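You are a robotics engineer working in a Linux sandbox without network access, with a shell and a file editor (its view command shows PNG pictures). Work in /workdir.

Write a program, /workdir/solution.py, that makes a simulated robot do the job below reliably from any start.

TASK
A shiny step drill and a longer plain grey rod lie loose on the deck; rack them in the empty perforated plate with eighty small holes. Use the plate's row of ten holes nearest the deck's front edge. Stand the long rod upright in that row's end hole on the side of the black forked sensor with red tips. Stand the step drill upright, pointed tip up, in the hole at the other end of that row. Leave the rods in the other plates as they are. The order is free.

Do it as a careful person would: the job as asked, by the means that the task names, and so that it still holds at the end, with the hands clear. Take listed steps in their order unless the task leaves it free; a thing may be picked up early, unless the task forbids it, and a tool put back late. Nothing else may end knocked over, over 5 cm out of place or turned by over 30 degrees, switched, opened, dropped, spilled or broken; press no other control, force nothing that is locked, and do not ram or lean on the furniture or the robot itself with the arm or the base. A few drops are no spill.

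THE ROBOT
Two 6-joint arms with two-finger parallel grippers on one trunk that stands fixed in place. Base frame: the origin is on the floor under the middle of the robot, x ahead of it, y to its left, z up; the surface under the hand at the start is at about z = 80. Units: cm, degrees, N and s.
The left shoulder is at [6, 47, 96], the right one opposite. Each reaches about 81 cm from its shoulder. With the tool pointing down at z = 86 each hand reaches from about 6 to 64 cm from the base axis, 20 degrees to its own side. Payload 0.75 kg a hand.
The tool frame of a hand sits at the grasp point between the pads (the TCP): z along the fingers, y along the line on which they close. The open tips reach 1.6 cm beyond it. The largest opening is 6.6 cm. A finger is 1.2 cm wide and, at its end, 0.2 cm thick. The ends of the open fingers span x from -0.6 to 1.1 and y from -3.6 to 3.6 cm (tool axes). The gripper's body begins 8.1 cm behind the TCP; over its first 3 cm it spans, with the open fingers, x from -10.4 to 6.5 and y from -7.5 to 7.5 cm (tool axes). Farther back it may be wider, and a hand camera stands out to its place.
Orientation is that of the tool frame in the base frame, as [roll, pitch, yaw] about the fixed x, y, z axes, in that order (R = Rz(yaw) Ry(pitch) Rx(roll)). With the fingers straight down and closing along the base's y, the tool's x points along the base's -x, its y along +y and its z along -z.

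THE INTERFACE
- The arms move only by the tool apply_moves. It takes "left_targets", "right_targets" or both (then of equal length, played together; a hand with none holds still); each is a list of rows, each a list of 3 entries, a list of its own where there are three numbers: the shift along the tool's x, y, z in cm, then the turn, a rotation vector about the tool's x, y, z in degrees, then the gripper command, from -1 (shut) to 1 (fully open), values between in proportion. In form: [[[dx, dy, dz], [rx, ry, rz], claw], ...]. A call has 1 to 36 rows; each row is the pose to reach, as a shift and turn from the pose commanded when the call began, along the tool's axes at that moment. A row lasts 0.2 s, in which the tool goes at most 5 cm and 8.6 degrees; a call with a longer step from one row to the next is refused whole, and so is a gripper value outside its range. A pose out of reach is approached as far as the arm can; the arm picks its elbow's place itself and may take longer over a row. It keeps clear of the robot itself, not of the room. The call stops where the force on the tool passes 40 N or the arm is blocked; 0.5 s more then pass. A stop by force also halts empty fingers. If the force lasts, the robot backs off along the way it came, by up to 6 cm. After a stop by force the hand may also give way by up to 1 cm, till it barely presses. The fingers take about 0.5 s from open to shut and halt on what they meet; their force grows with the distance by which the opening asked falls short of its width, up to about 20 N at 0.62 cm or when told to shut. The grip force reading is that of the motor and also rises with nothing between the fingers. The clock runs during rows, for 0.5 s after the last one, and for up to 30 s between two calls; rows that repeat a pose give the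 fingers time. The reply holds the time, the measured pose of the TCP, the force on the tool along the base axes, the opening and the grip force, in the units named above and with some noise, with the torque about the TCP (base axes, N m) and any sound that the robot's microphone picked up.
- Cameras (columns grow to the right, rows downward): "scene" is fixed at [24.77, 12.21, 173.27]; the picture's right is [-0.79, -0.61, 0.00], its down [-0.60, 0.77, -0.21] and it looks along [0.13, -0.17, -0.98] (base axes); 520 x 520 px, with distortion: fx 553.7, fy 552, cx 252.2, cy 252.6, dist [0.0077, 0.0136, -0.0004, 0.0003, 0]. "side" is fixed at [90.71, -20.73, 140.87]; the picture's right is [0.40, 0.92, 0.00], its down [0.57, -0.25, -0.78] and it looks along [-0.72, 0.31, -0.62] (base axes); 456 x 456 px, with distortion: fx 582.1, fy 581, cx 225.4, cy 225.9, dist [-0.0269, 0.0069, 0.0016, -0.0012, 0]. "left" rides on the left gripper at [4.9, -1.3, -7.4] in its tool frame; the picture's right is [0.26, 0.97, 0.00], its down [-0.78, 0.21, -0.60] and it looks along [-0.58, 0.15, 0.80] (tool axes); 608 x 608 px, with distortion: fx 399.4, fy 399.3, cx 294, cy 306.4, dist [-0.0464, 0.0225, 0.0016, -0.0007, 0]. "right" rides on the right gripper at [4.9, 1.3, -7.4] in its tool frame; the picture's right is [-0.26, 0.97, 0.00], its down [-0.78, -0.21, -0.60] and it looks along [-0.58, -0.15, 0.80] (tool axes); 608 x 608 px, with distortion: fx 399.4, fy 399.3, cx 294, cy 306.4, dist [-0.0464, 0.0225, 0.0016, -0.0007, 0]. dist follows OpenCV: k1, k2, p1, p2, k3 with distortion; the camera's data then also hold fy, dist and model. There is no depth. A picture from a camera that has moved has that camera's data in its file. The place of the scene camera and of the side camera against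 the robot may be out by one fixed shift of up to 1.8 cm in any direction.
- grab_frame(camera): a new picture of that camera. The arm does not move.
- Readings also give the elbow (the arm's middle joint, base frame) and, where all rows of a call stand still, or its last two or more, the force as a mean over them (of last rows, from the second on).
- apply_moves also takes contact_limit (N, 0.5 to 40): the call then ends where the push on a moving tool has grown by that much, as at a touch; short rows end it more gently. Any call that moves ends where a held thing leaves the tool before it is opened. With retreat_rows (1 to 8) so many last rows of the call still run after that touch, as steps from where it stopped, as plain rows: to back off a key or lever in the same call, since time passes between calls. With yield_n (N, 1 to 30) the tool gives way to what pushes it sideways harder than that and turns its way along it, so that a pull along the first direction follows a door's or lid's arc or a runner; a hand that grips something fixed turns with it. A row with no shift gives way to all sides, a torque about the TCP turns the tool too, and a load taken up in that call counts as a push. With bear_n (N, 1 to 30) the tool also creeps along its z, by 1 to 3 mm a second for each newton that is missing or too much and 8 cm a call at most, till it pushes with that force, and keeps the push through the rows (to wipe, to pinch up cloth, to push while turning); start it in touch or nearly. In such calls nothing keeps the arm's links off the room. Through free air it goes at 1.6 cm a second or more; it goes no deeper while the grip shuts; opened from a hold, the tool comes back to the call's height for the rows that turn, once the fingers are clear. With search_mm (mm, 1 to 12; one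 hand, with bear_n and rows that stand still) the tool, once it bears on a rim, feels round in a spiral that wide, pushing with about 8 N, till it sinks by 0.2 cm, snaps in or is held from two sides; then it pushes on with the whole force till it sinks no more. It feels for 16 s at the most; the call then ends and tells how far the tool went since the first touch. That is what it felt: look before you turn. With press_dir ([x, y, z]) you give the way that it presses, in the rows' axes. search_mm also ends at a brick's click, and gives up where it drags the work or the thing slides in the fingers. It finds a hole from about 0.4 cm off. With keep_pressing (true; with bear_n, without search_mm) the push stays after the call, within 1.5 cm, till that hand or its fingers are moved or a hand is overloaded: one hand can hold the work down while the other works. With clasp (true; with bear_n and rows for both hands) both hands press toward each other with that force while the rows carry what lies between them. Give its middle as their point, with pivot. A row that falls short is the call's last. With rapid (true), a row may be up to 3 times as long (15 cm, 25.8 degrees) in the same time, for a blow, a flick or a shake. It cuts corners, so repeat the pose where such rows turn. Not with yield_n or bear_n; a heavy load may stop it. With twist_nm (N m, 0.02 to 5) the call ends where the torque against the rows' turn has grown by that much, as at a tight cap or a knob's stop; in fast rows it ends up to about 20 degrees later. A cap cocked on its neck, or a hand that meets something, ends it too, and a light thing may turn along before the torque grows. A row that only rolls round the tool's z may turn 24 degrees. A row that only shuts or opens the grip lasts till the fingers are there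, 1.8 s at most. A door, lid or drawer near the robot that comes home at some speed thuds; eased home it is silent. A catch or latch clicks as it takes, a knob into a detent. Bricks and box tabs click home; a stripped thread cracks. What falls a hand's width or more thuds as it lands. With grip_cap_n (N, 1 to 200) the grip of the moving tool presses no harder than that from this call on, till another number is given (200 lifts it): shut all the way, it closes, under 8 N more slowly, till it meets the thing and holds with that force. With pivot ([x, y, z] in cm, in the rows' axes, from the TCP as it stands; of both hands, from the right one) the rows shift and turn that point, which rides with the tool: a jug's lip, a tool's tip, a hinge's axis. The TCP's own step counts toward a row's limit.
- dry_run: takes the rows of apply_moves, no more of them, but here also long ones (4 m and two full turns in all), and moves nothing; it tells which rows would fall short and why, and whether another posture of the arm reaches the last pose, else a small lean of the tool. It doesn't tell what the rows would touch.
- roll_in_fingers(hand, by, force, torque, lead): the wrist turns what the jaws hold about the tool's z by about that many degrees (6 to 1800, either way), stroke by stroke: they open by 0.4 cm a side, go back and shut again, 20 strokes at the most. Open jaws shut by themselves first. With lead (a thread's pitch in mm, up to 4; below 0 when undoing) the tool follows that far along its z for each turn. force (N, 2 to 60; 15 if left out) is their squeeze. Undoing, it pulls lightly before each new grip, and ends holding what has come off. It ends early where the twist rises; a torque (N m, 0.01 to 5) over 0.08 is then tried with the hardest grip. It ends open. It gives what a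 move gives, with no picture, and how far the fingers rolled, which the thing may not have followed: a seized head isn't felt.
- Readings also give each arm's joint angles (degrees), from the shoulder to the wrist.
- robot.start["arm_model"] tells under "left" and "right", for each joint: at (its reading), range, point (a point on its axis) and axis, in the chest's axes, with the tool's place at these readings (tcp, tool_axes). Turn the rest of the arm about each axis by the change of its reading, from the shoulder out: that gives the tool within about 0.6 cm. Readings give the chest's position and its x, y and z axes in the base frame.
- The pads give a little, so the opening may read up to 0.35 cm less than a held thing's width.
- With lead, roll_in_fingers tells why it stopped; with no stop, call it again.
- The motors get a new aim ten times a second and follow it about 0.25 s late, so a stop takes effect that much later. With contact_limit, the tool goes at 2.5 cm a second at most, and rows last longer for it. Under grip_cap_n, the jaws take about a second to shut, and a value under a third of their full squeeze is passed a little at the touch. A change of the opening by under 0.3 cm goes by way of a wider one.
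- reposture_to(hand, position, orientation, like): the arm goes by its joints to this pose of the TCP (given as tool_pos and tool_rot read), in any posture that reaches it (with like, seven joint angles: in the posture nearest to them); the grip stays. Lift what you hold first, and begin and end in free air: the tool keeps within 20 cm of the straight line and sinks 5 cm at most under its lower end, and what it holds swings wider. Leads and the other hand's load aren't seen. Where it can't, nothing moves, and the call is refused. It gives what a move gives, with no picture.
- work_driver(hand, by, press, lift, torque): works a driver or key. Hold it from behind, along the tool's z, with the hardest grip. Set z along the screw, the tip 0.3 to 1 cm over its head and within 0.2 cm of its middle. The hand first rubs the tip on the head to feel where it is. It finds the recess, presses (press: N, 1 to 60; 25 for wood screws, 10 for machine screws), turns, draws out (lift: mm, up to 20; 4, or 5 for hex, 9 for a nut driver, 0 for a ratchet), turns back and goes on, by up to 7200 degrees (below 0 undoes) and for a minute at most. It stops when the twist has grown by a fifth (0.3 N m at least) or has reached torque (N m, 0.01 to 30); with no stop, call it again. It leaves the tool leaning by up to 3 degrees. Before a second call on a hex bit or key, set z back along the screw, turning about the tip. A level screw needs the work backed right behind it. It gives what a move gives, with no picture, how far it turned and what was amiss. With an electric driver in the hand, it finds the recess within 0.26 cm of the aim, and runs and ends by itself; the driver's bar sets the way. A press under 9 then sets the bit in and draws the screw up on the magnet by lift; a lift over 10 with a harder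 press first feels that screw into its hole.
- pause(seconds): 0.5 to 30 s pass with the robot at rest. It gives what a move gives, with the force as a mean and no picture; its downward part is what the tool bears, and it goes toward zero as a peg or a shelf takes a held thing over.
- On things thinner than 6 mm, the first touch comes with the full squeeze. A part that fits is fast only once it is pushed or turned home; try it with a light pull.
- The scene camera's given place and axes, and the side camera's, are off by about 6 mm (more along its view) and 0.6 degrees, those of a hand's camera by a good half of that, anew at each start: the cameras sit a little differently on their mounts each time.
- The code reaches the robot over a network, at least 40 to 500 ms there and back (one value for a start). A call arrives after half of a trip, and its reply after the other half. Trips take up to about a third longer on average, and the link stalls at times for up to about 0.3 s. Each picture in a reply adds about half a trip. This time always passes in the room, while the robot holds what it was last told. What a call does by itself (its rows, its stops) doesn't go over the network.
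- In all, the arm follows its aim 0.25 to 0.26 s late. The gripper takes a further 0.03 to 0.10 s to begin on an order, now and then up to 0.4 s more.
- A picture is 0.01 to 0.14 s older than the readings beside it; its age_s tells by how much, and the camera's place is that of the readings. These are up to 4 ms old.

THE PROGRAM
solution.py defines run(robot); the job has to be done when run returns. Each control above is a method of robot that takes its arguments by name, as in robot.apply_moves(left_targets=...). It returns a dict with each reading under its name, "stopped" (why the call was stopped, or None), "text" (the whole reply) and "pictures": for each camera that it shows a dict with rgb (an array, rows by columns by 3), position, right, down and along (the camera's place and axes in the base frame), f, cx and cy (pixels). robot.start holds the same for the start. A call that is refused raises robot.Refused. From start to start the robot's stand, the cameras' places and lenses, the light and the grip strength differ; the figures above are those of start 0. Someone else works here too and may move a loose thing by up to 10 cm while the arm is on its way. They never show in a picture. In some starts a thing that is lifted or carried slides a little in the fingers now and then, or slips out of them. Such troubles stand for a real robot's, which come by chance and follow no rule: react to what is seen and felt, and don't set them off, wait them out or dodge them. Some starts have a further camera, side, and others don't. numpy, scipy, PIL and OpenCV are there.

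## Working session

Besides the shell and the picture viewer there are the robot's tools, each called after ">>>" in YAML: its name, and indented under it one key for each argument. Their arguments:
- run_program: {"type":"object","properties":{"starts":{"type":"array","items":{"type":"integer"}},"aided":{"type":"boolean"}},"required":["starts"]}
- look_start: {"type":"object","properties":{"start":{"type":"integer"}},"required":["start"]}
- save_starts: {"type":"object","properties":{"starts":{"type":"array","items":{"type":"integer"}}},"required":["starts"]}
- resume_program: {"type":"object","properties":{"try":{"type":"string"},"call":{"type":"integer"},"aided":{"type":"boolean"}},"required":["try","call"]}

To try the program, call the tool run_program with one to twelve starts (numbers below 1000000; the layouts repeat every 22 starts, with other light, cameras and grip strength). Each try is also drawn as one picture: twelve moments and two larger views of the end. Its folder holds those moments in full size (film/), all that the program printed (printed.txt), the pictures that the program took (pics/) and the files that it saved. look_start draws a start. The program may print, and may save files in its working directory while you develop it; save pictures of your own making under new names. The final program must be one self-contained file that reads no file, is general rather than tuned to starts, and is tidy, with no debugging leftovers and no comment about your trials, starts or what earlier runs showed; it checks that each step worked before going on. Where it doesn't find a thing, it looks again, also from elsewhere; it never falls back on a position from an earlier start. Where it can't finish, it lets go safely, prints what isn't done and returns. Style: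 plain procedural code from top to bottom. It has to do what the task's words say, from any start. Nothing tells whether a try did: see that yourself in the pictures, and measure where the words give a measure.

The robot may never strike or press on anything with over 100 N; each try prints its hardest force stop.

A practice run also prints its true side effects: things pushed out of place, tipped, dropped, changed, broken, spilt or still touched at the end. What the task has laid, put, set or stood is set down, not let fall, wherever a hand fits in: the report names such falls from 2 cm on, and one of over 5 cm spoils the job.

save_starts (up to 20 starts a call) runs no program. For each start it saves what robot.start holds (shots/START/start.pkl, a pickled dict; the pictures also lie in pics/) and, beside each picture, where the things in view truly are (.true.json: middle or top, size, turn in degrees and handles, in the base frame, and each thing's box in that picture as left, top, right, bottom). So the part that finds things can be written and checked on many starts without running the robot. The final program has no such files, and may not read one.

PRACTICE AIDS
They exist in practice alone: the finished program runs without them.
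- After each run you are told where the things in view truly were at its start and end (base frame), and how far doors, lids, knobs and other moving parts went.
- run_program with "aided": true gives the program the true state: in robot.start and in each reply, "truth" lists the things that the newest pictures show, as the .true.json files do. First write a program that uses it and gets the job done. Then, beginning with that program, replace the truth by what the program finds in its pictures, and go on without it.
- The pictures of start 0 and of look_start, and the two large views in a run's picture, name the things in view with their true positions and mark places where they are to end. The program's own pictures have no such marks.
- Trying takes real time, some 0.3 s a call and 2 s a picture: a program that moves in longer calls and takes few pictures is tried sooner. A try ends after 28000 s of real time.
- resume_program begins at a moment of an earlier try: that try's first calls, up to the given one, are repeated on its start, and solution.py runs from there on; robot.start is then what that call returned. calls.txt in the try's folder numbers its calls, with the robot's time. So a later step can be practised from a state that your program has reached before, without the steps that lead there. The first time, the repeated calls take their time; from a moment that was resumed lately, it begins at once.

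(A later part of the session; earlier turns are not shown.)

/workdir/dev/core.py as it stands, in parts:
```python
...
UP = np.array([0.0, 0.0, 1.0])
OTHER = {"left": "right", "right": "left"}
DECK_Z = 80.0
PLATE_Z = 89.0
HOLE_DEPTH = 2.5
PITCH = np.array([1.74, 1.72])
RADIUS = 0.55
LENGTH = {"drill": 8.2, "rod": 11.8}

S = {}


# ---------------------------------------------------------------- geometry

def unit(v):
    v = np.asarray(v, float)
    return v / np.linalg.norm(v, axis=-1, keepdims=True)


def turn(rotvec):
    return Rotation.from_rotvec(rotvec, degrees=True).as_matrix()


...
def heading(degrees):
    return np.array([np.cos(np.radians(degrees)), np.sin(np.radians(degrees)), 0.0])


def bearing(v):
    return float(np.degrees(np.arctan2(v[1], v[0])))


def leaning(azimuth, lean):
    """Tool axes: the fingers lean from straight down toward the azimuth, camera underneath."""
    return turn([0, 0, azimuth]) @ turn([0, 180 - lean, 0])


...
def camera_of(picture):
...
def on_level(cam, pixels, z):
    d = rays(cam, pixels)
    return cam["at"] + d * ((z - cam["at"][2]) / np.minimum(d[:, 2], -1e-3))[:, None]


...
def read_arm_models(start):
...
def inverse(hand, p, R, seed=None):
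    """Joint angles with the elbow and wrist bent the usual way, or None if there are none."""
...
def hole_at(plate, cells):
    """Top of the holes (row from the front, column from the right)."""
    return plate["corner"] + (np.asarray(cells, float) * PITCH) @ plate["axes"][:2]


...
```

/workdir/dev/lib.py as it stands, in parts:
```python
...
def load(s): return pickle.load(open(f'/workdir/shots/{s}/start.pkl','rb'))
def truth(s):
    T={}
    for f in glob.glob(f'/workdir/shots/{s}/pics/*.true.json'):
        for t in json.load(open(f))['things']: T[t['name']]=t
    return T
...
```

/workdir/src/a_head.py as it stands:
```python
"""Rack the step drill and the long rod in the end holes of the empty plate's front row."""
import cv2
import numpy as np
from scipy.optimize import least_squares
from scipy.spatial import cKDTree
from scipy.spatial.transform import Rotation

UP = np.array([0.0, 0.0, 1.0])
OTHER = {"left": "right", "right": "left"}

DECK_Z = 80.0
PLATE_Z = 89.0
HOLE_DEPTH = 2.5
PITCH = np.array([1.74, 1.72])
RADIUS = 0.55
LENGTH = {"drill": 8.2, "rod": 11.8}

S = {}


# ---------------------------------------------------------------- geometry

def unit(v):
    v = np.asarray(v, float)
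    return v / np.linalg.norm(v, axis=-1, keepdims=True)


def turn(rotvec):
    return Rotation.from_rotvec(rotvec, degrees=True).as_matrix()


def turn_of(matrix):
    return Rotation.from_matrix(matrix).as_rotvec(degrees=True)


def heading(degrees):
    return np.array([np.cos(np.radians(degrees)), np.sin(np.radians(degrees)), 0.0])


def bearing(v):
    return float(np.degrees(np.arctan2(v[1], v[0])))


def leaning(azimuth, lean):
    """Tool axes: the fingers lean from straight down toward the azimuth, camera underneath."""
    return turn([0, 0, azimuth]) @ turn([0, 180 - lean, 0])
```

```bash
cd /workdir; cat dev/p1.py dev/dbg.py dev/lib.py dev/t15.py dev/t13.py dev/t10.py
```

```text
G=np.array([0.2,0,1.1])
def pickR(foot,t): 
    t=np.radians(t); z=foot*np.cos(t)-UP*np.sin(t); x=foot*np.sin(t)+UP*np.cos(t); return np.c_[x,np.cross(z,x),z]
def pick(hand,kind,guess,L):
    foot=heading(0); p=np.array(guess)+foot*(LENGTH[kind]/2-L)
    for h in (11,6):
        R=pickR(foot,60)
        print(travel(hand,p-R@G+h*UP,R)); show(hand,'look')
        cam=look(hand); bars=[b for b in bars_on_deck(cam) if abs(b['length']/LENGTH[kind]-1)<0.15]
        print(bars); b=bars[0]
        k=LENGTH[kind]/b['length']; mid=cam['at']+k*(b['middle']-cam['at'])
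        foot=b['to_foot'] if kind=='drill' else b['to_foot']*np.sign(b['to_foot'][0])
        p=mid+foot*(LENGTH[kind]/2-L); print('grip at',p)
    R=pickR(foot,60); set_claw(hand,3.6)
    travel(hand,p-R@G+1.5*UP,R); show(hand,'low'); look(hand)
    nudge(hand,[0,0,-3.5],speed=0.25,contact_limit=5); show(hand,'touch'); print(S['now']['text'][:300]); look(hand)
    set_claw(hand,0); show(hand,'shut'); look(hand)
    nudge(hand,[0,0,10],speed=1.0); show(hand,'lift'); look(hand)
def run(robot):
    robot=Spy(robot); S['robot']=robot; S['now']=robot.start; read_arm_models(robot.start)
    try:
        T={t['name']:t for t in robot.start['truth']}
        h10=np.array(T['plate D row 1 hole 10']['top'])+2.5*UP; h1=np.array(T['plate D row 1 hole 1']['top'])+2.5*UP
        travel('left',np.array([36,24,106.]),leaning(-20,0))
        pick('right','drill',T['step drill']['centre'],5.0)
        R=leaning(-20,60)
        travel('right',np.array([40,h10[1]+2,101.]),R); show('right','turned'); look('right')
        travel('right',h10+9*UP-R@G,R); show('right','hover'); look('right')
        Ro=leaning(-90,38); c=np.array([4.9,-1.3,-7.4])
        for az in (-90,-85,-80,-75,-70,-65):
            Ro=leaning(az+5,40); po=h10-heading(az)*22+13*UP-Ro@c
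            if inverse('left',po,Ro) is not None: break
        print('obs',az,po); travel('left',po,Ro); show('left','obs'); look('left')
        for dz in (-2,-1):
            nudge('right',[0,0,dz],speed=0.5); show('right','down'); look('right'); look('left')
        look('scene')
    finally: dump()

import pickle, time
np.set_printoptions(precision=2,suppress=True,linewidth=170)
LOG=[]
class Spy:
    def __init__(s,r): s.r=r; s.start=r.start; s.Refused=r.Refused
    def __getattr__(s,n):
        f=getattr(s.r,n)
        def g(**k):
            r=f(**k); LOG.append((n,k,r)); return r
        return g
def show(hand,tag=''):
    r=S['now']; print(tag,hand,'t',r['clock'],r[hand+'_tool_pos'],r[hand+'_tool_rot'],'F',r[hand+'_wrist_force'],'gap',r[hand+'_finger_gap'],r[hand+'_grip_force'],'q',joints(hand),r['stopped'])
def dump(): pickle.dump(LOG,open('log.pkl','wb'))
import numpy as np, cv2, pickle, json, glob
from scipy.spatial.transform import Rotation as Rot
from scipy.optimize import least_squares
def load(s): return pickle.load(open(f'/workdir/shots/{s}/start.pkl','rb'))
def truth(s):
    T={}
    for f in glob.glob(f'/workdir/shots/{s}/pics/*.true.json'):
        for t in json.load(open(f))['things']: T[t['name']]=t
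    return T
def loadpic(path):
    p=json.load(open(path.replace('.png','.json'))); p={k:(np.array(v,float) if isinstance(v,list) else v) for k,v in p.items()}
    p['rgb']=cv2.imread(path)[:,:,::-1].copy(); return p
def K(p): return np.array([[p['f'],0,p['cx']],[0,p['fy'],p['cy']],[0,0,1.]])
def axes(p):
    M=np.array([p['right'],p['down'],p['along']],float); u,_,v=np.linalg.svd(M); return u@v
def proj(p,X):
    X=np.asarray(X,float); c=(X-p['position'])@axes(p).T
    x=c[...,0]/c[...,2]; y=c[...,1]/c[...,2]; k1,k2,p1,p2,k3=p['dist']; r=x*x+y*y; g=1+r*(k1+r*(k2+r*k3))
    return np.stack([p['f']*(x*g+2*p1*x*y+p2*(r+2*x*x))+p['cx'],p['fy']*(y*g+p1*(r+2*y*y)+2*p2*x*y)+p['cy']],-1)
def rays(p,uv):
    n=cv2.undistortPoints(np.asarray(uv,float).reshape(-1,1,2),K(p),np.asarray(p['dist'],float)).reshape(-1,2)
    d=np.c_[n,np.ones(len(n))]@axes(p); return d/np.linalg.norm(d,axis=1,keepdims=True)
def ortho(p,z,x0,x1,y0,y1,res):
    xs=np.arange(x1,x0,-res); ys=np.arange(y1,y0,-res)
    X,Y=np.meshgrid(xs,ys,indexing='ij'); uv=proj(p,np.stack([X,Y,0*X+z],-1)).astype(np.float32)
    return cv2.remap(p['rgb'],uv[...,0],uv[...,1],cv2.INTER_CUBIC)
def tri(ps,uvs):
    A=np.zeros((3,3)); b=np.zeros(3)
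    for p,uv in zip(ps,uvs):
        d=rays(p,uv)[0]; M=np.eye(3)-np.outer(d,d); A+=M; b+=M@p['position']
    return np.linalg.solve(A,b)
def fk(m,q,allpts=False):
    R=np.eye(3); t=np.zeros(3); pts=[]
    for a,p,ax,qq in zip(m['at'],m['point'],m['axis'],q):
        p=np.array(p); pts.append(R@p+t+[0,0,96])
        Ri=Rot.from_rotvec(np.radians(qq-a)*np.array(ax)).as_matrix()
        t=t+R@(p-Ri@p); R=R@Ri
    P=R@np.array(m['tcp'])+t+[0,0,96]; RR=R@np.array(m['tool_axes']).T
    return (P,RR,pts) if allpts else (P,RR)
def ik(m,P,R,q0):
    lo,hi=np.array(m['range']).T.copy(); lo[2]=-1e-3; hi[2]=1e-3
    def f(q):
        p,r=fk(m,q); return np.r_[p-P,30*Rot.from_matrix(r@R.T).as_rotvec()]
    r=least_squares(f,np.clip(q0,lo+1e-4,hi-1e-4),bounds=(lo,hi),x_scale=30.); return r.x,np.linalg.norm(r.fun)
import sys,time,pickle; sys.path.insert(0,'/workdir/dev')
from core import *
from mont import mont
np.set_printoptions(precision=3,suppress=True,linewidth=170)
L=pickle.load(open('runs/006_start0/log.pkl','rb'))
plate={'corner':np.array([56.43,-7.2,89]),'axes':turn([0,0,0.85]).T}
pics=[]
for n,k,r in L:
    if n=='grab_frame': pics.append((k['camera'],camera_of(r['pictures'][k['camera']]),S['now'],r.get('truth')))
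    else: S['now']=r
def draw(cam,foot,axis,span,k=3):
    c=project(cam,foot+axis*span[1]/2); w=3.4/pixel_size(cam,foot); k=240/w
    M=np.array([[k,0,160-k*c[0]],[0,k,240-k*c[1]]]); im=cv2.warpAffine(cam['rgb'][:,:,::-1],M,(320,480),flags=cv2.INTER_CUBIC)
    ac,tw=side_frame(cam,foot,axis)
    P=[foot+s*axis+sd*RADIUS*ac for s in np.arange(0,span[1],0.2) for sd in (-1,1)]+[foot+RADIUS*(np.sin(a)*ac+np.cos(a)*tw) for a in np.arange(0,6.3,0.3)]
    for uv in project(cam,np.array(P)): cv2.circle(im,tuple(np.round((M@np.r_[uv,1])*4).astype(int)),3,(0,255,0),-1,cv2.LINE_AA,2)
    return im
if __name__=='__main__':
    ims=[]
    name,cam,S['now'],_=pics[5]; p,R=pose('right'); t=np.radians(60)
    axis=-R@np.array([np.sin(t),0,np.cos(t)]); foot=p+R@[0.2,0,1.1]-5*axis; span=(0.2,3.9)
    for reach,widths in (((0.7,0.5),np.linspace(0.9,1.1,9)),((0.08,0.08),(0.99,1,1.01))):
        f=find_flanks(cam,foot,axis,span,reach,widths); foot,axis=fit_axis([f],foot,axis,span,0.4)
        e,c=find_end(cam,foot,axis,0.9); foot=foot+e*axis
        print(f['clear'],e,c,R.T@(foot-p),R.T@axis)
    ims.append(draw(cam,foot,axis,span))
    fc,ac=cam['axes']@(foot-cam['at']),cam['axes']@axis; print('mono',fc,ac)
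    for i,j in ((7,8),(9,10),(11,12)):
        h=located(pics[i][1],plate,1.5); o=located(pics[j][1],plate,1.5)
        foot,axis=h['at']+fc@h['axes'],ac@h['axes']
        for reach in ((0.6,0.4),(0.1,0.1)):
            fl=[find_flanks(h,foot,axis,span,(0.08,0.08),(0.98,0.99,1,1.01,1.02)),find_flanks(o,foot,axis,span,reach)]
            foot,axis=fit_axis(fl,foot,axis,span,0.3)
            ends=[find_end(c,foot,axis,0.6) for c in (h,o)]; foot=foot+ends[0][0]*axis
        print([f['clear'] for f in fl],ends,'cam',h['axes']@(foot-h['at']),h['axes']@axis,'world',foot,axis,'mid',foot+4.1*axis)
        print([ (t['centre'],t['tilt']) for t in pics[i][3] if t['name']=='step drill'])
        ims+=[draw(h,foot,axis,span),draw(o,foot,axis,span)]
    mont(ims[:1]+ims[3:],'dev/m1.png',5)
import sys,time,pickle; sys.path.insert(0,'/workdir/dev')
from lib import load,truth
from core import *
np.set_printoptions(precision=2,suppress=True,linewidth=170)
for s in range(22):
    d=load(s); T=truth(s); h=np.array(T['plate D row 1 hole 10']['top'])+2.5*UP
    plate={'corner':h,'axes':turn([0,0,0.85]).T}
    o=[]
    for c in d['pictures']:
        cam=camera_of(d['pictures'][c]); p=empty_plate(cam); l=located(cam,plate,1.5)
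        o.append('%s %s %s'%(c,None if p is None else '%.1f,%.1f,%.1f'%(*(p['corner']-h)[:2],bearing(p['axes'][0])), None if l is None else '[%.1f n%d r%.2f m%.0f]'%(np.linalg.norm(l['at']-cam['at']),l['matched'],l['rms'],l['margin'])))
    print(s,' | '.join(o))
plate={'corner':np.array([56.43,-7.2,89]),'axes':turn([0,0,0.85]).T}
import glob
from lib import loadpic
for f in sorted(glob.glob('runs/00[46]_start0/pics/*.png')):
    cam=camera_of(loadpic(f)); t=time.time(); l=located(cam,plate,1.5)
    if l is not None: print(f[5:8],f[-13:],l['at']-cam['at'],turn_of(l['axes'].T@cam['axes']),l['matched'],'%.2f %.1f %.2fs'%(l['rms'],l['margin'],time.time()-t))
    else: print(f[5:8],f[-13:],None)
import sys,time; sys.path.insert(0,'/workdir/dev')
from lib import load,truth
from core import *
np.set_printoptions(precision=1,suppress=True)
for s in range(22):
    d=load(s); T=truth(s)
    for c in d['pictures']:
        out=[]
        for b in bars_on_deck(camera_of(d['pictures'][c])):
            n=min(('step drill','long carbide rod'),key=lambda n:np.linalg.norm(b['middle']-T[n]['centre']))
            e=np.linalg.norm(b['middle']-T[n]['centre'])
            out.append('%s L%.1f f%.1f c%.0f a%.0f'%((n[0] if e<5 else 'FALSE%s'%b['middle'][:2]),b['length'],b['flutes'],b['contrast'],bearing(b['to_foot'])))
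        print('%d %s: %s'%(s,c,'; '.join(sorted(out))),end=' || ')
    print()
```

```bash
cd /workdir; ls runs/006_start0 runs/006_start0/pics; cat runs/006_start0/printed.txt | cut -c1-260; cat dev/mont.py; python3 dev/mont.py dev/m2.png 2 500 start0/pics/000_scene.png start0/pics/000_side.png start0/pics/000_left.png start0/pics/000_right.png
```

```text
runs/006_start0:
calls.txt
film
film.png
log.pkl
pics
printed.txt
solution.py

runs/006_start0/pics:
000_left.json
000_left.png
000_right.json
000_right.png
000_scene.json
000_scene.png
000_side.json
000_side.png
005_right.json
005_right.png
007_right.json
007_right.png
011_right.json
011_right.png
013_right.json
013_right.png
016_right.json
016_right.png
018_right.json
018_right.png
023_right.json
023_right.png
026_right.json
026_right.png
028_left.json
028_left.png
031_right.json
031_right.png
032_left.json
032_left.png
034_right.json
034_right.png
035_left.json
035_left.png
036_scene.json
036_scene.png
True
look right t 8.5 [30.91, -7.98, 93.05] [-179.0, -29.5, -1.1] F [1.5, 2.8, 7.3] gap 6.6 0.1 q [ 68.8  16.9  97.8 -32.7  57.9 -94.5] None
[{'middle': array([33.14, -8.45, 80.55]), 'to_foot': array([ 1.  , -0.08,  0.  ]), 'length': np.float64(8.099999999999971), 'flutes': np.float32(7.3810043), 'contrast': np.float32(34.69923)}, {'middle': array([25.76,  9.77, 80.55]), 'to_foot': array([-0.47,  0
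grip at [32.26 -8.37 80.29]
True
look right t 10.1 [31.48, -8.16, 87.19] [-180.0, -30.2, -3.4] F [0.0, 3.0, 6.2] gap 6.6 0.1 q [ 68.6  23.5 100.3 -37.2  52.4 -85.7] None
[{'middle': array([33.27, -8.34, 80.55]), 'to_foot': array([ 1.  , -0.07,  0.  ]), 'length': np.float64(8.14999999999997), 'flutes': np.float32(8.334035), 'contrast': np.float32(42.015438)}]
grip at [32.38 -8.27 80.46]
low right t 13.1 [31.62, -8.17, 83.01] [179.9, -30.3, -3.9] F [0.2, 3.0, 6.6] gap 3.6 0.0 q [ 68.5  28.4 101.6 -40.5  47.9 -80.3] None
touch right t 15.5 [31.65, -8.12, 81.81] [-179.9, -30.4, -4.1] F [-2.0, -4.0, -0.4] gap 3.62 1.0 q [ 68.5  30.  101.8 -41.8  46.5 -78.4] stopped in row 8 (right hand): the force on the tool changed by as much as was asked; the commanded pose now lies on the ro
clock: 15.5
left_tool_pos: [35.98, 23.85, 105.55]
left_tool_rot: [180.0, -0.8, 160.2]
left_wrist_force: [-0.5, 0.7, -1.0]
left_moment: [-0.12, 0.05, -0.01]
left_finger_gap: 6.6
left_grip_force: 0.0
left_joint angles: [37.6, 4.2, 0.0, 85.7, 0.2, 90.9, 17.7]
left_elbow: [12.51, 42.01, 125.51]
right_to
shut right t 17.3 [31.64, -8.12, 81.82] [-179.9, -30.4, -4.2] F [-1.8, -3.7, -0.1] gap 0.99 20.0 q [ 68.5  30.  101.8 -41.7  46.6 -78.4] None
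lift right t 20.3 [31.51, -8.56, 90.24] [177.9, -29.7, -3.2] F [-0.1, -0.7, -10.4] gap 0.99 19.9 q [ 68.5  21.   97.4 -34.4  58.7 -90.3] None
turned right t 29.2 [40.02, -5.08, 102.09] [177.7, 60.9, 157.7] F [0.2, 4.6, 4.2] gap 0.99 20.3 q [ 69.8  33.6  67.8 -61.4  84.1 101. ] None
hover right t 31.5 [55.44, -6.99, 98.17] [-179.1, 59.5, 160.4] F [-18.1, -23.4, -2.4] gap 0.99 19.9 q [ 54.1  50.4  43.8 -59.5  74.7  85.3] None
obs -85 [57.24  6.56 99.48]
obs left t 35.8 [57.04, 6.56, 99.48] [-179.7, 39.6, 100.1] F [-25.0, 13.1, -5.0] gap 6.6 0.1 q [ 29.7  48.9  34.   31.1  72.2 -53.4] None
down right t 37.7 [55.54, -6.86, 96.61] [179.5, 59.6, 159.3] F [0.2, 4.9, 4.7] gap 0.99 19.8 q [ 54.1  51.   45.6 -60.1  73.   88. ] None
down right t 39.3 [55.56, -6.83, 95.63] [179.5, 59.6, 159.4] F [1.5, 4.4, 4.5] gap 0.99 19.2 q [ 54.1  51.6  46.5 -60.5  72.3  89.2] None
import sys, cv2, numpy as np
def mont(files, out, cols=3, size=None):
    ims=[cv2.imread(f) if isinstance(f,str) else f for f in files]
    if size: ims=[cv2.resize(i,(size,int(size*i.shape[0]/i.shape[1])),interpolation=cv2.INTER_AREA if size<i.shape[1] else cv2.INTER_CUBIC) for i in ims]
    h=max(i.shape[0] for i in ims); w=max(i.shape[1] for i in ims)
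    rows=(len(ims)+cols-1)//cols
    M=np.zeros((rows*h,cols*w,3),np.uint8)
    for k,i in enumerate(ims):
        r,c=divmod(k,cols); M[r*h:r*h+i.shape[0],c*w:c*w+i.shape[1]]=i
    cv2.imwrite(out,M)
if __name__=='__main__':
    mont(sys.argv[4:],sys.argv[1],int(sys.argv[2]),int(sys.argv[3]) or None)
```

View /workdir/dev/m2.png

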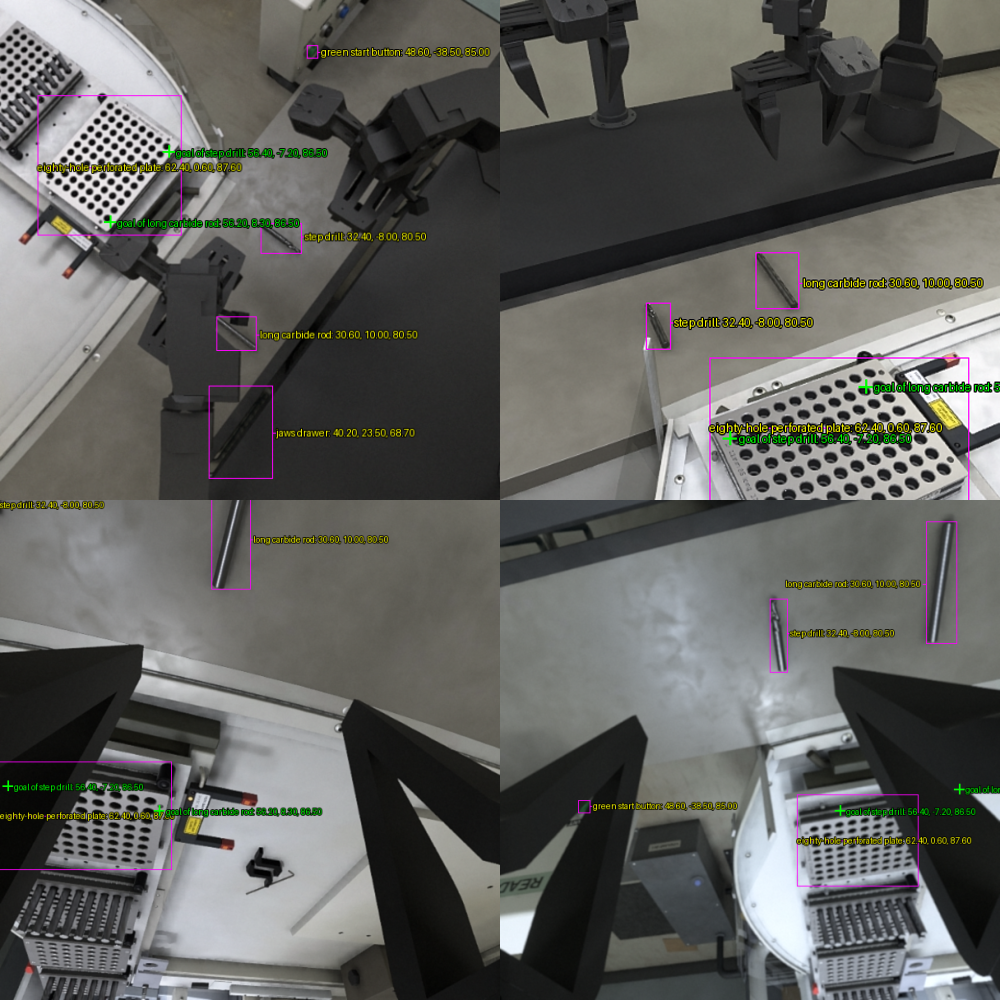

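```bash
cd /workdir; P=runs/006_start0/pics; python3 dev/mont.py dev/m2.png 3 420 $P/007_right.png $P/013_right.png $P/018_right.png $P/034_right.png $P/035_left.png $P/036_scene.png
```

```text
(no output)
```

View /workdir/dev/m2.png

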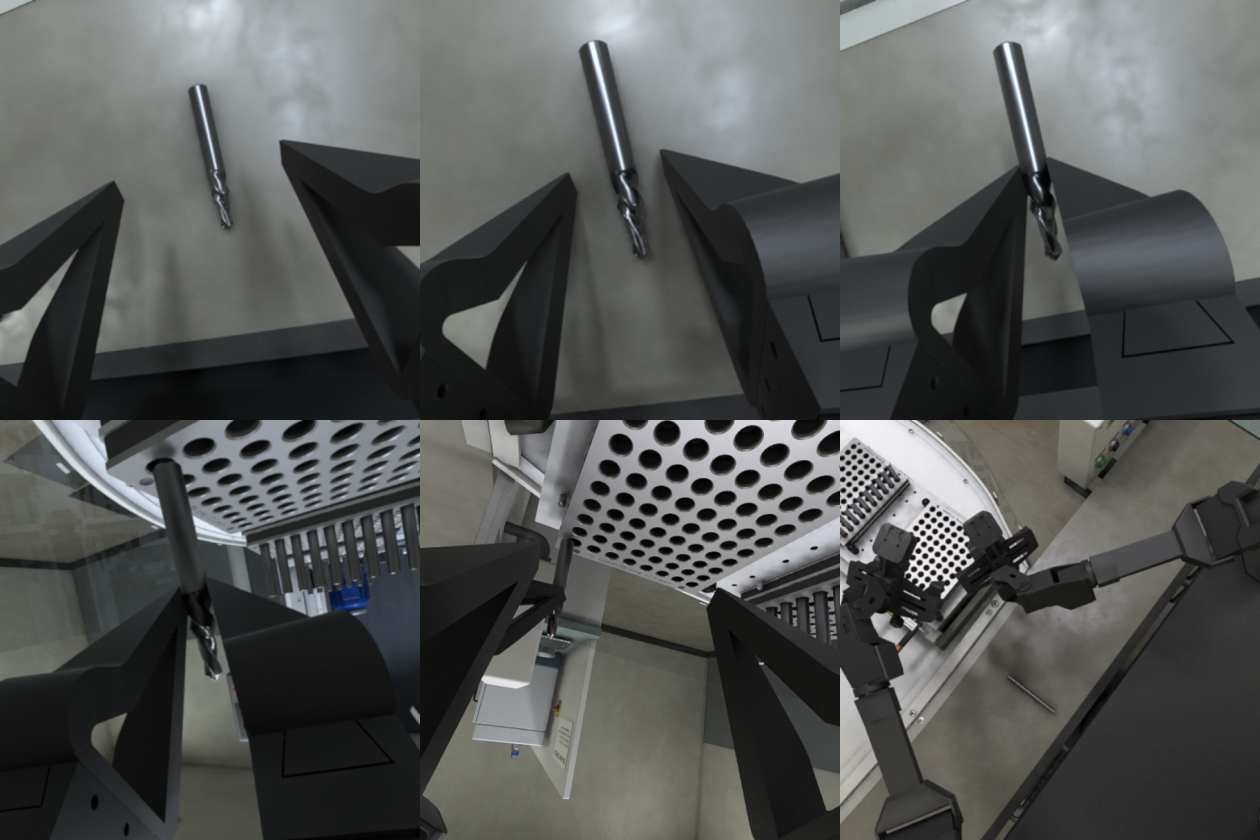

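```bash
cd /workdir; cat > dev/t16.py <<'E'
import sys,time; sys.path.insert(0,'/workdir/dev')
from lib import load,truth
from core import *
np.set_printoptions(precision=1,suppress=True,linewidth=200)
d=load(0); read_arm_models(d); print(S['left']['range'].T, S['right']['range'].T)
for s in range(22):
    d=load(s); T=truth(s); h=np.array(T['plate D row 1 hole 10']['top'])+2.5*UP
    plate={'corner':h,'axes':turn([0,0,0.85]).T}
    o=[]
    for c in d['pictures']:
        cam=camera_of(d['pictures'][c])
        rgb=cam['rgb'].astype(float); red=(rgb[...,0]>1.45*rgb[...,1:].max(-1)+12).astype(np.uint8)
        n,lab,st,ce=cv2.connectedComponentsWithStats(red)
        for k in range(1,n):
            if st[k,4]>=6:
                p=on_level(cam,ce[k:k+1],86.5)[0]-h
                if np.abs(p).max()<45: o.append('%s(%.0f,%.0f)n%d'%(c[:2],p[0],p[1]-7.74,st[k,4]))
    print(s,d['left_tool_pos'],d['right_tool_pos'],' '.join(o))
E
python3 dev/t16.py
```

```text
[[-175. -104.    2. -175. -105. -175.]
 [ 175.   70.  178.  175.  126.  175.]] [[-175. -104.    2. -175. -105. -175.]
 [ 175.   70.  178.  175.  126.  175.]]
0 [33.52, 11.37, 103.92] [26.04, -12.8, 110.32] sc(9,18)n61 sc(-1,18)n61 le(-4,17)n217 le(4,16)n157 si(-0,19)n34
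1 [34.93, 5.95, 103.86] [29.91, -19.07, 111.21] sc(1,19)n66 sc(11,19)n75 le(-2,18)n246 le(7,18)n183 si(0,18)n7 si(10,18)n36
2 [27.03, 10.68, 109.76] [29.5, -19.65, 111.01] sc(-1,19)n81 sc(9,19)n91 le(-5,18)n138 le(3,17)n107 si(0,19)n78 si(10,19)n75
3 [31.94, 15.36, 103.98] [31.6, -16.0, 104.04] sc(-1,18)n51 sc(9,18)n56 le(-1,19)n253 le(8,18)n189 si(-1,19)n9 si(8,19)n41
4 [34.89, 6.34, 103.81] [30.84, -17.42, 107.36] le(-1,20)n248 le(7,20)n191 si(-0,19)n35 si(9,19)n57
5 [32.59, 13.98, 103.96] [32.46, -14.15, 104.0] sc(0,20)n80 sc(10,20)n90 le(-4,20)n211 le(4,20)n153 si(0,19)n69 si(10,19)n80
6 [26.7, 11.35, 107.54] [27.7, -8.55, 108.99] sc(-0,18)n73 sc(10,18)n86 le(0,18)n151 le(10,18)n118 si(-1,18)n54
7 [28.83, 3.45, 103.83] [33.94, -24.52, 110.63] sc(10,18)n70 sc(0,18)n66 le(2,18)n224 le(13,18)n172 si(-0,19)n194
8 [32.87, 13.24, 103.99] [32.52, -14.03, 103.95] sc(10,19)n58 sc(0,19)n54 le(-3,18)n238 le(-2,19)n9 le(6,19)n211 si(0,18)n81 si(10,18)n70
9 [33.56, 11.32, 103.95] [32.32, -14.41, 104.03] sc(10,19)n48 sc(0,19)n33 le(-2,20)n216 le(7,20)n165 si(-1,20)n67 si(9,20)n62
10 [34.48, 8.18, 103.91] [33.56, -25.05, 111.28] sc(9,18)n28 sc(-0,18)n9 le(-0,20)n154 le(9,20)n155 si(10,18)n17 si(0,18)n21
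11 [28.01, 7.68, 108.87] [30.59, -17.8, 106.48] sc(-1,19)n75 sc(9,19)n91 le(-3,19)n170 le(5,19)n141 si(9,18)n38 si(-1,18)n6 si(-0,19)n8
12 [32.6, 13.89, 103.98] [27.7, -8.63, 106.83] sc(-0,18)n59 sc(9,18)n67 le(-2,19)n218 le(7,18)n162 si(1,18)n57 si(10,18)n70
13 [34.49, 7.99, 103.94] [41.4, -32.35, 106.69] sc(9,18)n46 sc(-0,18)n46 le(2,20)n242 le(14,20)n207 si(-1,19)n45 si(9,19)n73
14 [28.11, 7.21, 108.59] [36.81, -19.86, 104.04] sc(1,19)n87 sc(11,19)n92 le(-3,20)n143 le(5,20)n116 si(-0,19)n289
15 [27.55, 9.29, 108.65] [32.02, -15.23, 104.08] sc(1,19)n74 sc(10,19)n79 le(-0,19)n154 le(10,19)n127 si(-0,18)n50 si(9,18)n54
16 [28.64, 4.43, 106.06] [32.96, -25.83, 108.0] sc(10,18)n55 sc(0,18)n54 le(4,18)n185 le(4,19)n9 le(15,18)n180 si(-0,19)n59 si(9,19)n81
17 [28.4, 6.11, 108.02] [29.7, -19.32, 109.86] sc(-1,19)n70 sc(9,19)n78 le(-4,19)n179 le(4,19)n130 si(8,17)n6 si(8,18)n9
18 [32.39, 14.38, 104.04] [32.04, -15.0, 103.96] sc(10,19)n57 sc(1,19)n53 le(-1,17)n197 le(8,17)n157 si(-1,20)n89 si(9,20)n111
19 [34.17, 9.4, 103.87] [30.75, -17.52, 109.96] sc(-0,18)n99 sc(10,19)n118 le(-1,19)n244 le(7,19)n190 si(-2,17)n77 si(8,17)n74
20 [28.25, 6.58, 106.44] [26.28, -12.32, 108.17] sc(0,19)n99 sc(10,19)n114 le(-2,17)n172 le(7,16)n132 si(-1,21)n23 si(8,21)n27
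21 [32.82, 13.32, 103.96] [34.97, -23.0, 104.01] sc(8,18)n42 sc(-1,18)n42 le(0,19)n178 le(11,19)n177 si(-1,17)n113
```

```bash
cd /workdir; cat > src/g_plan.py <<'E'
# ---------------------------------------------------------------- room for the hands

def hull_points():
    boxes = [(-1.2, 1.6, 4.4, -4, -1.5), (-2.7, 2.7, 5.5, -7.5, -4), (-2.2, 2.2, 7.5, -10, -7.5),
             (2.7, 6.5, 2.8, -10, -7.3), (-10.4, 0, 2.8, -15, -9.9), (-3.5, 3.5, 3.5, -22, -10)]
    return np.array([(x, y, z) for x0, x1, half, z0, z1 in boxes
                     for x in np.linspace(x0, x1, 4) for y in np.linspace(-half, half, 7) for z in np.linspace(z0, z1, 4)])


HULL = hull_points()
TIPS = np.array([(0.3, y, z) for y in (-3.6, 0, 3.6) for z in (0, 1.6)])


def headroom(plate, p, R):
    """Least height of the gripper's body over the robot's stand, the deck, the machine and its guard."""
    points = p + HULL @ R.T
    ahead, aside, _ = plate["axes"] @ (points - plate["corner"]).T
    ground = np.select([(ahead > -9.5) & (aside < -4.0), ahead > -5, ahead > -7.5, ahead > -13, points[:, 0] < 18],
                       [GUARD_Z, PLATE_Z, 86.0, DECK_Z + 1.2, 83.0], DECK_Z)
    return float((points[:, 2] - ground).min())


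def apart(first, second):
    """Least distance between two grippers at these poses."""
    a, b = (p + np.r_[HULL, TIPS] @ R.T for p, R in (first, second))
    return float(cKDTree(a).query(b)[0].min())


def easy(hand, p, R, elbow=28, wrist=22):
    """Whether the arm reaches a pose without being stretched out or having its wrist straight."""
    q = inverse(hand, p, R)
    return q is not None and q[2] > elbow and q[4] > wrist


def picking(point, to_foot, lean):
    """The pose that grips a lying rod at point, the fingers leaning toward its foot."""
    R = turn([0, 0, bearing(to_foot) + 180]) @ turn([0, 180 + lean, 0])
    return point - R @ GRIP_POINT, R


def can_pick(hand, plate, point, to_foot, lean):
    p, R = picking(point, to_foot, lean)
    return headroom(plate, p, R) > 1.0 and all(easy(hand, p + height * UP, R, 24, 14) for height in (0, 11))


def racking(hole, azimuth, height):
    """The pose that holds a rod upright with its grip so high above the hole."""
    R = leaning(azimuth, 90 - PICK_LEAN)
    return hole + height * UP - R @ GRIP_POINT, R


def watching(hand, target, azimuth, lean, distance):
    """The pose whose camera sees the target just beyond the finger tips."""
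    R = leaning(azimuth, lean)
    return target - distance * R @ unit([0, 0, 3] - LENS[hand]) - R @ LENS[hand], R


def stations(hand, plate, hole):
    """The holding hand's azimuth at the hole and a pose for the other hand to watch from the side."""
    other, toward = OTHER[hand], -1 if hand == "right" else 1
    yaw, heights = bearing(plate["axes"][0]), (2.5, 6, 10)
    for azimuth in yaw + np.array([-22, -18, -14, -10, 0, 10, 20] if hand == "right" else [-12, -6, 0, -18, 10]):
        poses = [racking(hole, azimuth, height) for height in heights]
        if not all(easy(hand, p, R) and headroom(plate, p, R) > 0.8 for p, R in poses):
            continue
        poses += [(poses[2][0] - back * heading(azimuth), poses[2][1]) for back in (6, 12)]
        for angle in (65, 58, 72, 50, 43):
            for lean, distance in ((36, 22), (40, 24), (42, 26), (45, 29), (48, 32)):
                watch = watching(other, hole + 1.5 * UP, azimuth + toward * angle, lean, distance)
                if (easy(other, *watch, 24) and headroom(plate, *watch) > 2.5
                        and min(apart(watch, held) for held in poses) > 4.0):
                    return azimuth, watch
    return None


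E
python3 - <<'E'
import re
s=open('/workdir/src/a_head.py').read()
s=s.replace('''PLATE_Z = 89.0
''','''PLATE_Z = 89.0
GUARD_Z = 95.2
''').replace('''LENGTH = {"drill": 8.2, "rod": 11.8}
''','''LENGTH = {"drill": 8.2, "rod": 11.8}
FOOT_TO_GRIP = {"drill": 4.9, "rod": 5.2}

PICK_LEAN = 30
GRIP_POINT = np.array([0.2, 0.0, 1.1])
LENS = {"left": np.array([4.9, -1.3, -7.4]), "right": np.array([4.9, 1.3, -7.4])}
''').replace("RADIUS = 0.55","RADIUS = 0.545")
open('/workdir/src/a_head.py','w').write(s)
E
cat > dev/mk.sh <<'E'
cd /workdir; cat src/[a-g]_*.py > dev/core.py
E
sh dev/mk.sh; cat > dev/t17.py <<'E'
import sys,time; sys.path.insert(0,'/workdir/dev')
from lib import load,truth
from core import *
np.set_printoptions(precision=1,suppress=True,linewidth=200)
read_arm_models(load(0))
print(picking(np.zeros(3),heading(0),30))
for y0 in (0,-5,-10):
  for e in ([0,0,0],[1.5,1.5,0],[1.5,-1.5,0],[-1.5,0,0]):
    plate={'corner':np.array([56.43,-7.2+y0,89])+e,'axes':turn([0,0,0.85]).T}
    for hand,cell in (('right',(0,0)),('left',(0,9))):
        h=hole_at(plate,cell); t=time.time(); r=stations(hand,plate,h)
        if r is None: print(y0,e,hand,None); continue
        az,(p,R)=r; c=p+R@LENS[OTHER[hand]]
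        print(y0,e,hand,'az %.0f'%az,inverse(hand,*racking(h,az,2.5)),'room %.1f'%headroom(plate,*racking(h,az,2.5)),'obs',p,'view az %.0f d %.0f'%(bearing(h-c),np.linalg.norm(h-c)),inverse(OTHER[hand],p,R),'%.1fs'%(time.time()-t))
rng=np.random.default_rng(0)
for kind,hand,c in (('drill','right',[32.4,-8]),('rod','left',[30.6,10])):
  for y0 in (0,-5,-10):
    plate={'corner':np.array([56.43,-7.2+y0,89]),'axes':turn([0,0,0.85]).T}; bad=[]; n=0
    for k in range(100):
        m=np.r_[c[0],c[1]+y0,80.55]+(heading(rng.uniform(0,360))*rng.uniform(3,10) if k else 0); az=rng.uniform(-30,30) if k else 0
        if not 21+LENGTH[kind]/2-1<m[0]<44-LENGTH[kind]/2: continue
        n+=1
        ok=[can_pick(hand,plate,m+f*(LENGTH[kind]/2-FOOT_TO_GRIP[kind]),f,30) for f in ([heading(az)] if kind=='drill' else [heading(az),-heading(az)])]
        if not k: print('nominal',ok)
        if not any(ok): bad.append('(%.0f,%.0f,%.0f)'%(m[0],m[1],az))
    print(kind,y0,len(bad),'of',n,' '.join(bad[:14]))
E
python3 dev/t17.py
```

```text
(array([-0.7,  0. ,  0.9]), array([[ 0.9, -0. ,  0.5],
       [-0. , -1. , -0. ],
       [ 0.5,  0. , -0.9]]))
0 [0, 0, 0] right az -21 [ 54.1  54.4  47.9 -62.2  71.2  93.6] room 1.4 obs [53.2 11.  98.5] view az -79 d 30 [ 25.3  33.7  65.9  44.   62.7 -75.6] 0.0s
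0 [0, 0, 0] left az -11 [ 47.4  34.6  85.7 -81.   31.2  99.7] room 2.6 obs [43.8 -5.4 98.5] view az 47 d 30 [ 45.7  16.1  94.5  13.4  25.3 -18. ] 0.0s
0 [1.5, 1.5, 0] right None
0 [1.5, 1.5, 0] left az -11 [ 44.9  34.5  85.8 -81.9  29.   99.1] room 2.6 obs [45.3 -3.9 98.5] view az 47 d 30 [ 45.7  19.9  88.7  12.6  27.3 -17.1] 0.0s
0 [1.5, -1.5, 0] right az -21 [ 52.   53.5  49.7 -62.6  69.   93.4] room 1.4 obs [54.7  9.5 98.5] view az -79 d 30 [ 26.1  38.6  57.4  42.6  64.9 -72.2] 0.0s
0 [1.5, -1.5, 0] left az -11 [ 47.3  38.3  78.8 -76.   31.8  93.7] room 2.6 obs [45.3 -6.9 98.5] view az 47 d 30 [ 42.8  16.2  94.5  17.9  26.1 -24.1] 0.0s
0 [-1.5, 0, 0] right az -21 [ 55.4  51.9  52.8 -62.8  71.2  96.4] room 1.4 obs [51.7 11.  98.5] view az -79 d 30 [ 26.   30.8  71.   44.6  60.7 -76.7] 0.0s
0 [-1.5, 0, 0] left az -11 [ 48.7  32.9  88.7 -82.8  32.2 102.6] room 2.6 obs [42.3 -5.4 98.5] view az 47 d 30 [ 47.2  14.3  97.2  11.4  24.1 -15.2] 0.0s
-5 [0, 0, 0] right az -21 [ 51.   44.6  66.9 -65.9  64.5 101.1] room 1.4 obs [53.2  6.  98.5] view az -79 d 30 [ 30.2  39.4  55.9  41.3  62.7 -68.4] 0.0s
-5 [0, 0, 0] left az -11 [ 51.2  41.4  73.  -71.8  35.9  90.7] room 2.6 obs [ 43.8 -10.4  98.5] view az 47 d 30 [ 40.5  10.2 103.2  23.3  24.3 -31. ] 0.0s
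-5 [1.5, 1.5, 0] right az -21 [ 50.8  49.3  57.8 -64.1  66.2  96.6] room 1.4 obs [54.7  7.5 98.5] view az -79 d 30 [ 28.   41.   53.1  41.5  65.1 -69.2] 0.0s
-5 [1.5, 1.5, 0] left az -11 [ 48.8  41.   73.6 -72.3  33.7  90.1] room 2.6 obs [45.3 -8.9 98.5] view az 47 d 30 [ 40.8  13.8  97.9  21.7  25.7 -29.1] 0.0s
-5 [1.5, -1.5, 0] right az -21 [ 48.7  44.2  67.7 -66.5  62.4 100.5] room 1.4 obs [54.7  4.5 98.5] view az -79 d 30 [ 30.7  45.5  44.8  39.5  66.1 -64.3] 0.1s
-5 [1.5, -1.5, 0] left az -11 [ 50.9  45.7  64.8 -66.9  37.   84.4] room 2.6 obs [ 45.3 -11.9  98.5] view az 47 d 30 [ 37.4  10.5 102.6  27.5  25.6 -37. ] 0.0s
-5 [-1.5, 0, 0] right az -21 [ 52.3  42.6  70.6 -66.4  64.9 103.4] room 1.4 obs [51.7  6.  98.5] view az -79 d 30 [ 31.   36.2  61.7  41.9  60.2 -69.6] 0.0s
-5 [-1.5, 0, 0] left az -11 [ 52.5  39.6  76.3 -73.8  36.5  93.8] room 2.6 obs [ 42.3 -10.4  98.5] view az 47 d 30 [ 42.    8.2 105.9  21.7  23.1 -28.6] 0.0s
-10 [0, 0, 0] right az -21 [ 47.3  37.3  80.6 -70.   59.  106.4] room 1.4 obs [53.2  1.  98.5] view az -79 d 30 [ 34.6  47.7  40.7  37.6  65.2 -59.7] 0.1s
-10 [0, 0, 0] left az -11 [ 54.4  50.1  56.3 -63.   41.7  80.8] room 2.6 obs [ 43.8 -15.4  98.5] view az 47 d 30 [ 34.4   4.9 110.3  33.4  25.3 -44.9] 0.0s
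-10 [1.5, 1.5, 0] right az -21 [ 47.2  41.2  73.3 -68.1  60.1 102.7] room 1.4 obs [54.7  2.5 98.5] view az -79 d 30 [ 32.5  49.4  37.5  38.   67.7 -60.5] 0.1s
-10 [1.5, 1.5, 0] left az -11 [ 52.2  49.3  57.8 -63.3  39.6  80.4] room 2.6 obs [ 45.3 -13.9  98.5] view az 47 d 30 [ 35.    8.5 105.5  31.3  26.  -42.3] 0.0s
-10 [1.5, -1.5, 0] right az -21 [ 44.9  37.2  80.8 -70.7  56.9 105.6] room 1.4 obs [54.2  2.8 98.4] view az -79 d 32 [ 32.   45.7  46.2  42.6  62.9 -65.6] 0.1s
-10 [1.5, -1.5, 0] left az -11 [ 54.   56.1  44.6 -57.6  44.3  73.3] room 2.6 obs [ 45.3 -16.9  98.5] view az 47 d 30 [ 31.1   5.7 109.3  36.7  27.2 -50.1] 0.0s
-10 [-1.5, 0, 0] right az -21 [ 48.6  35.5  83.9 -70.4  59.6 108.5] room 1.4 obs [51.7  1.  98.5] view az -79 d 30 [ 35.4  43.6  48.4  38.3  61.9 -61.3] 0.0s
-10 [-1.5, 0, 0] left az -11 [ 55.7  48.   60.4 -65.2  42.   84.3] room 2.6 obs [ 42.3 -15.4  98.5] view az 47 d 30 [ 35.8   2.8 113.   32.4  24.1 -43.1] 0.0s
nominal [True]
drill 0 3 of 86 (25,-13,-21) (25,-3,-27) (24,-4,-25)
nominal [True]
drill -5 3 of 91 (25,-7,25) (24,-9,-25) (31,-19,30)
nominal [True]
drill -10 5 of 88 (35,-24,23) (33,-24,29) (24,-14,-29) (32,-25,29) (34,-21,25)
nominal [True, True]
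rod 0 0 of 80 
nominal [True, True]
rod -5 0 of 78 
nominal [True, True]
rod -10 5 of 73 (34,-5,20) (31,-10,21) (32,-6,28) (32,-8,10) (32,-5,26)
```

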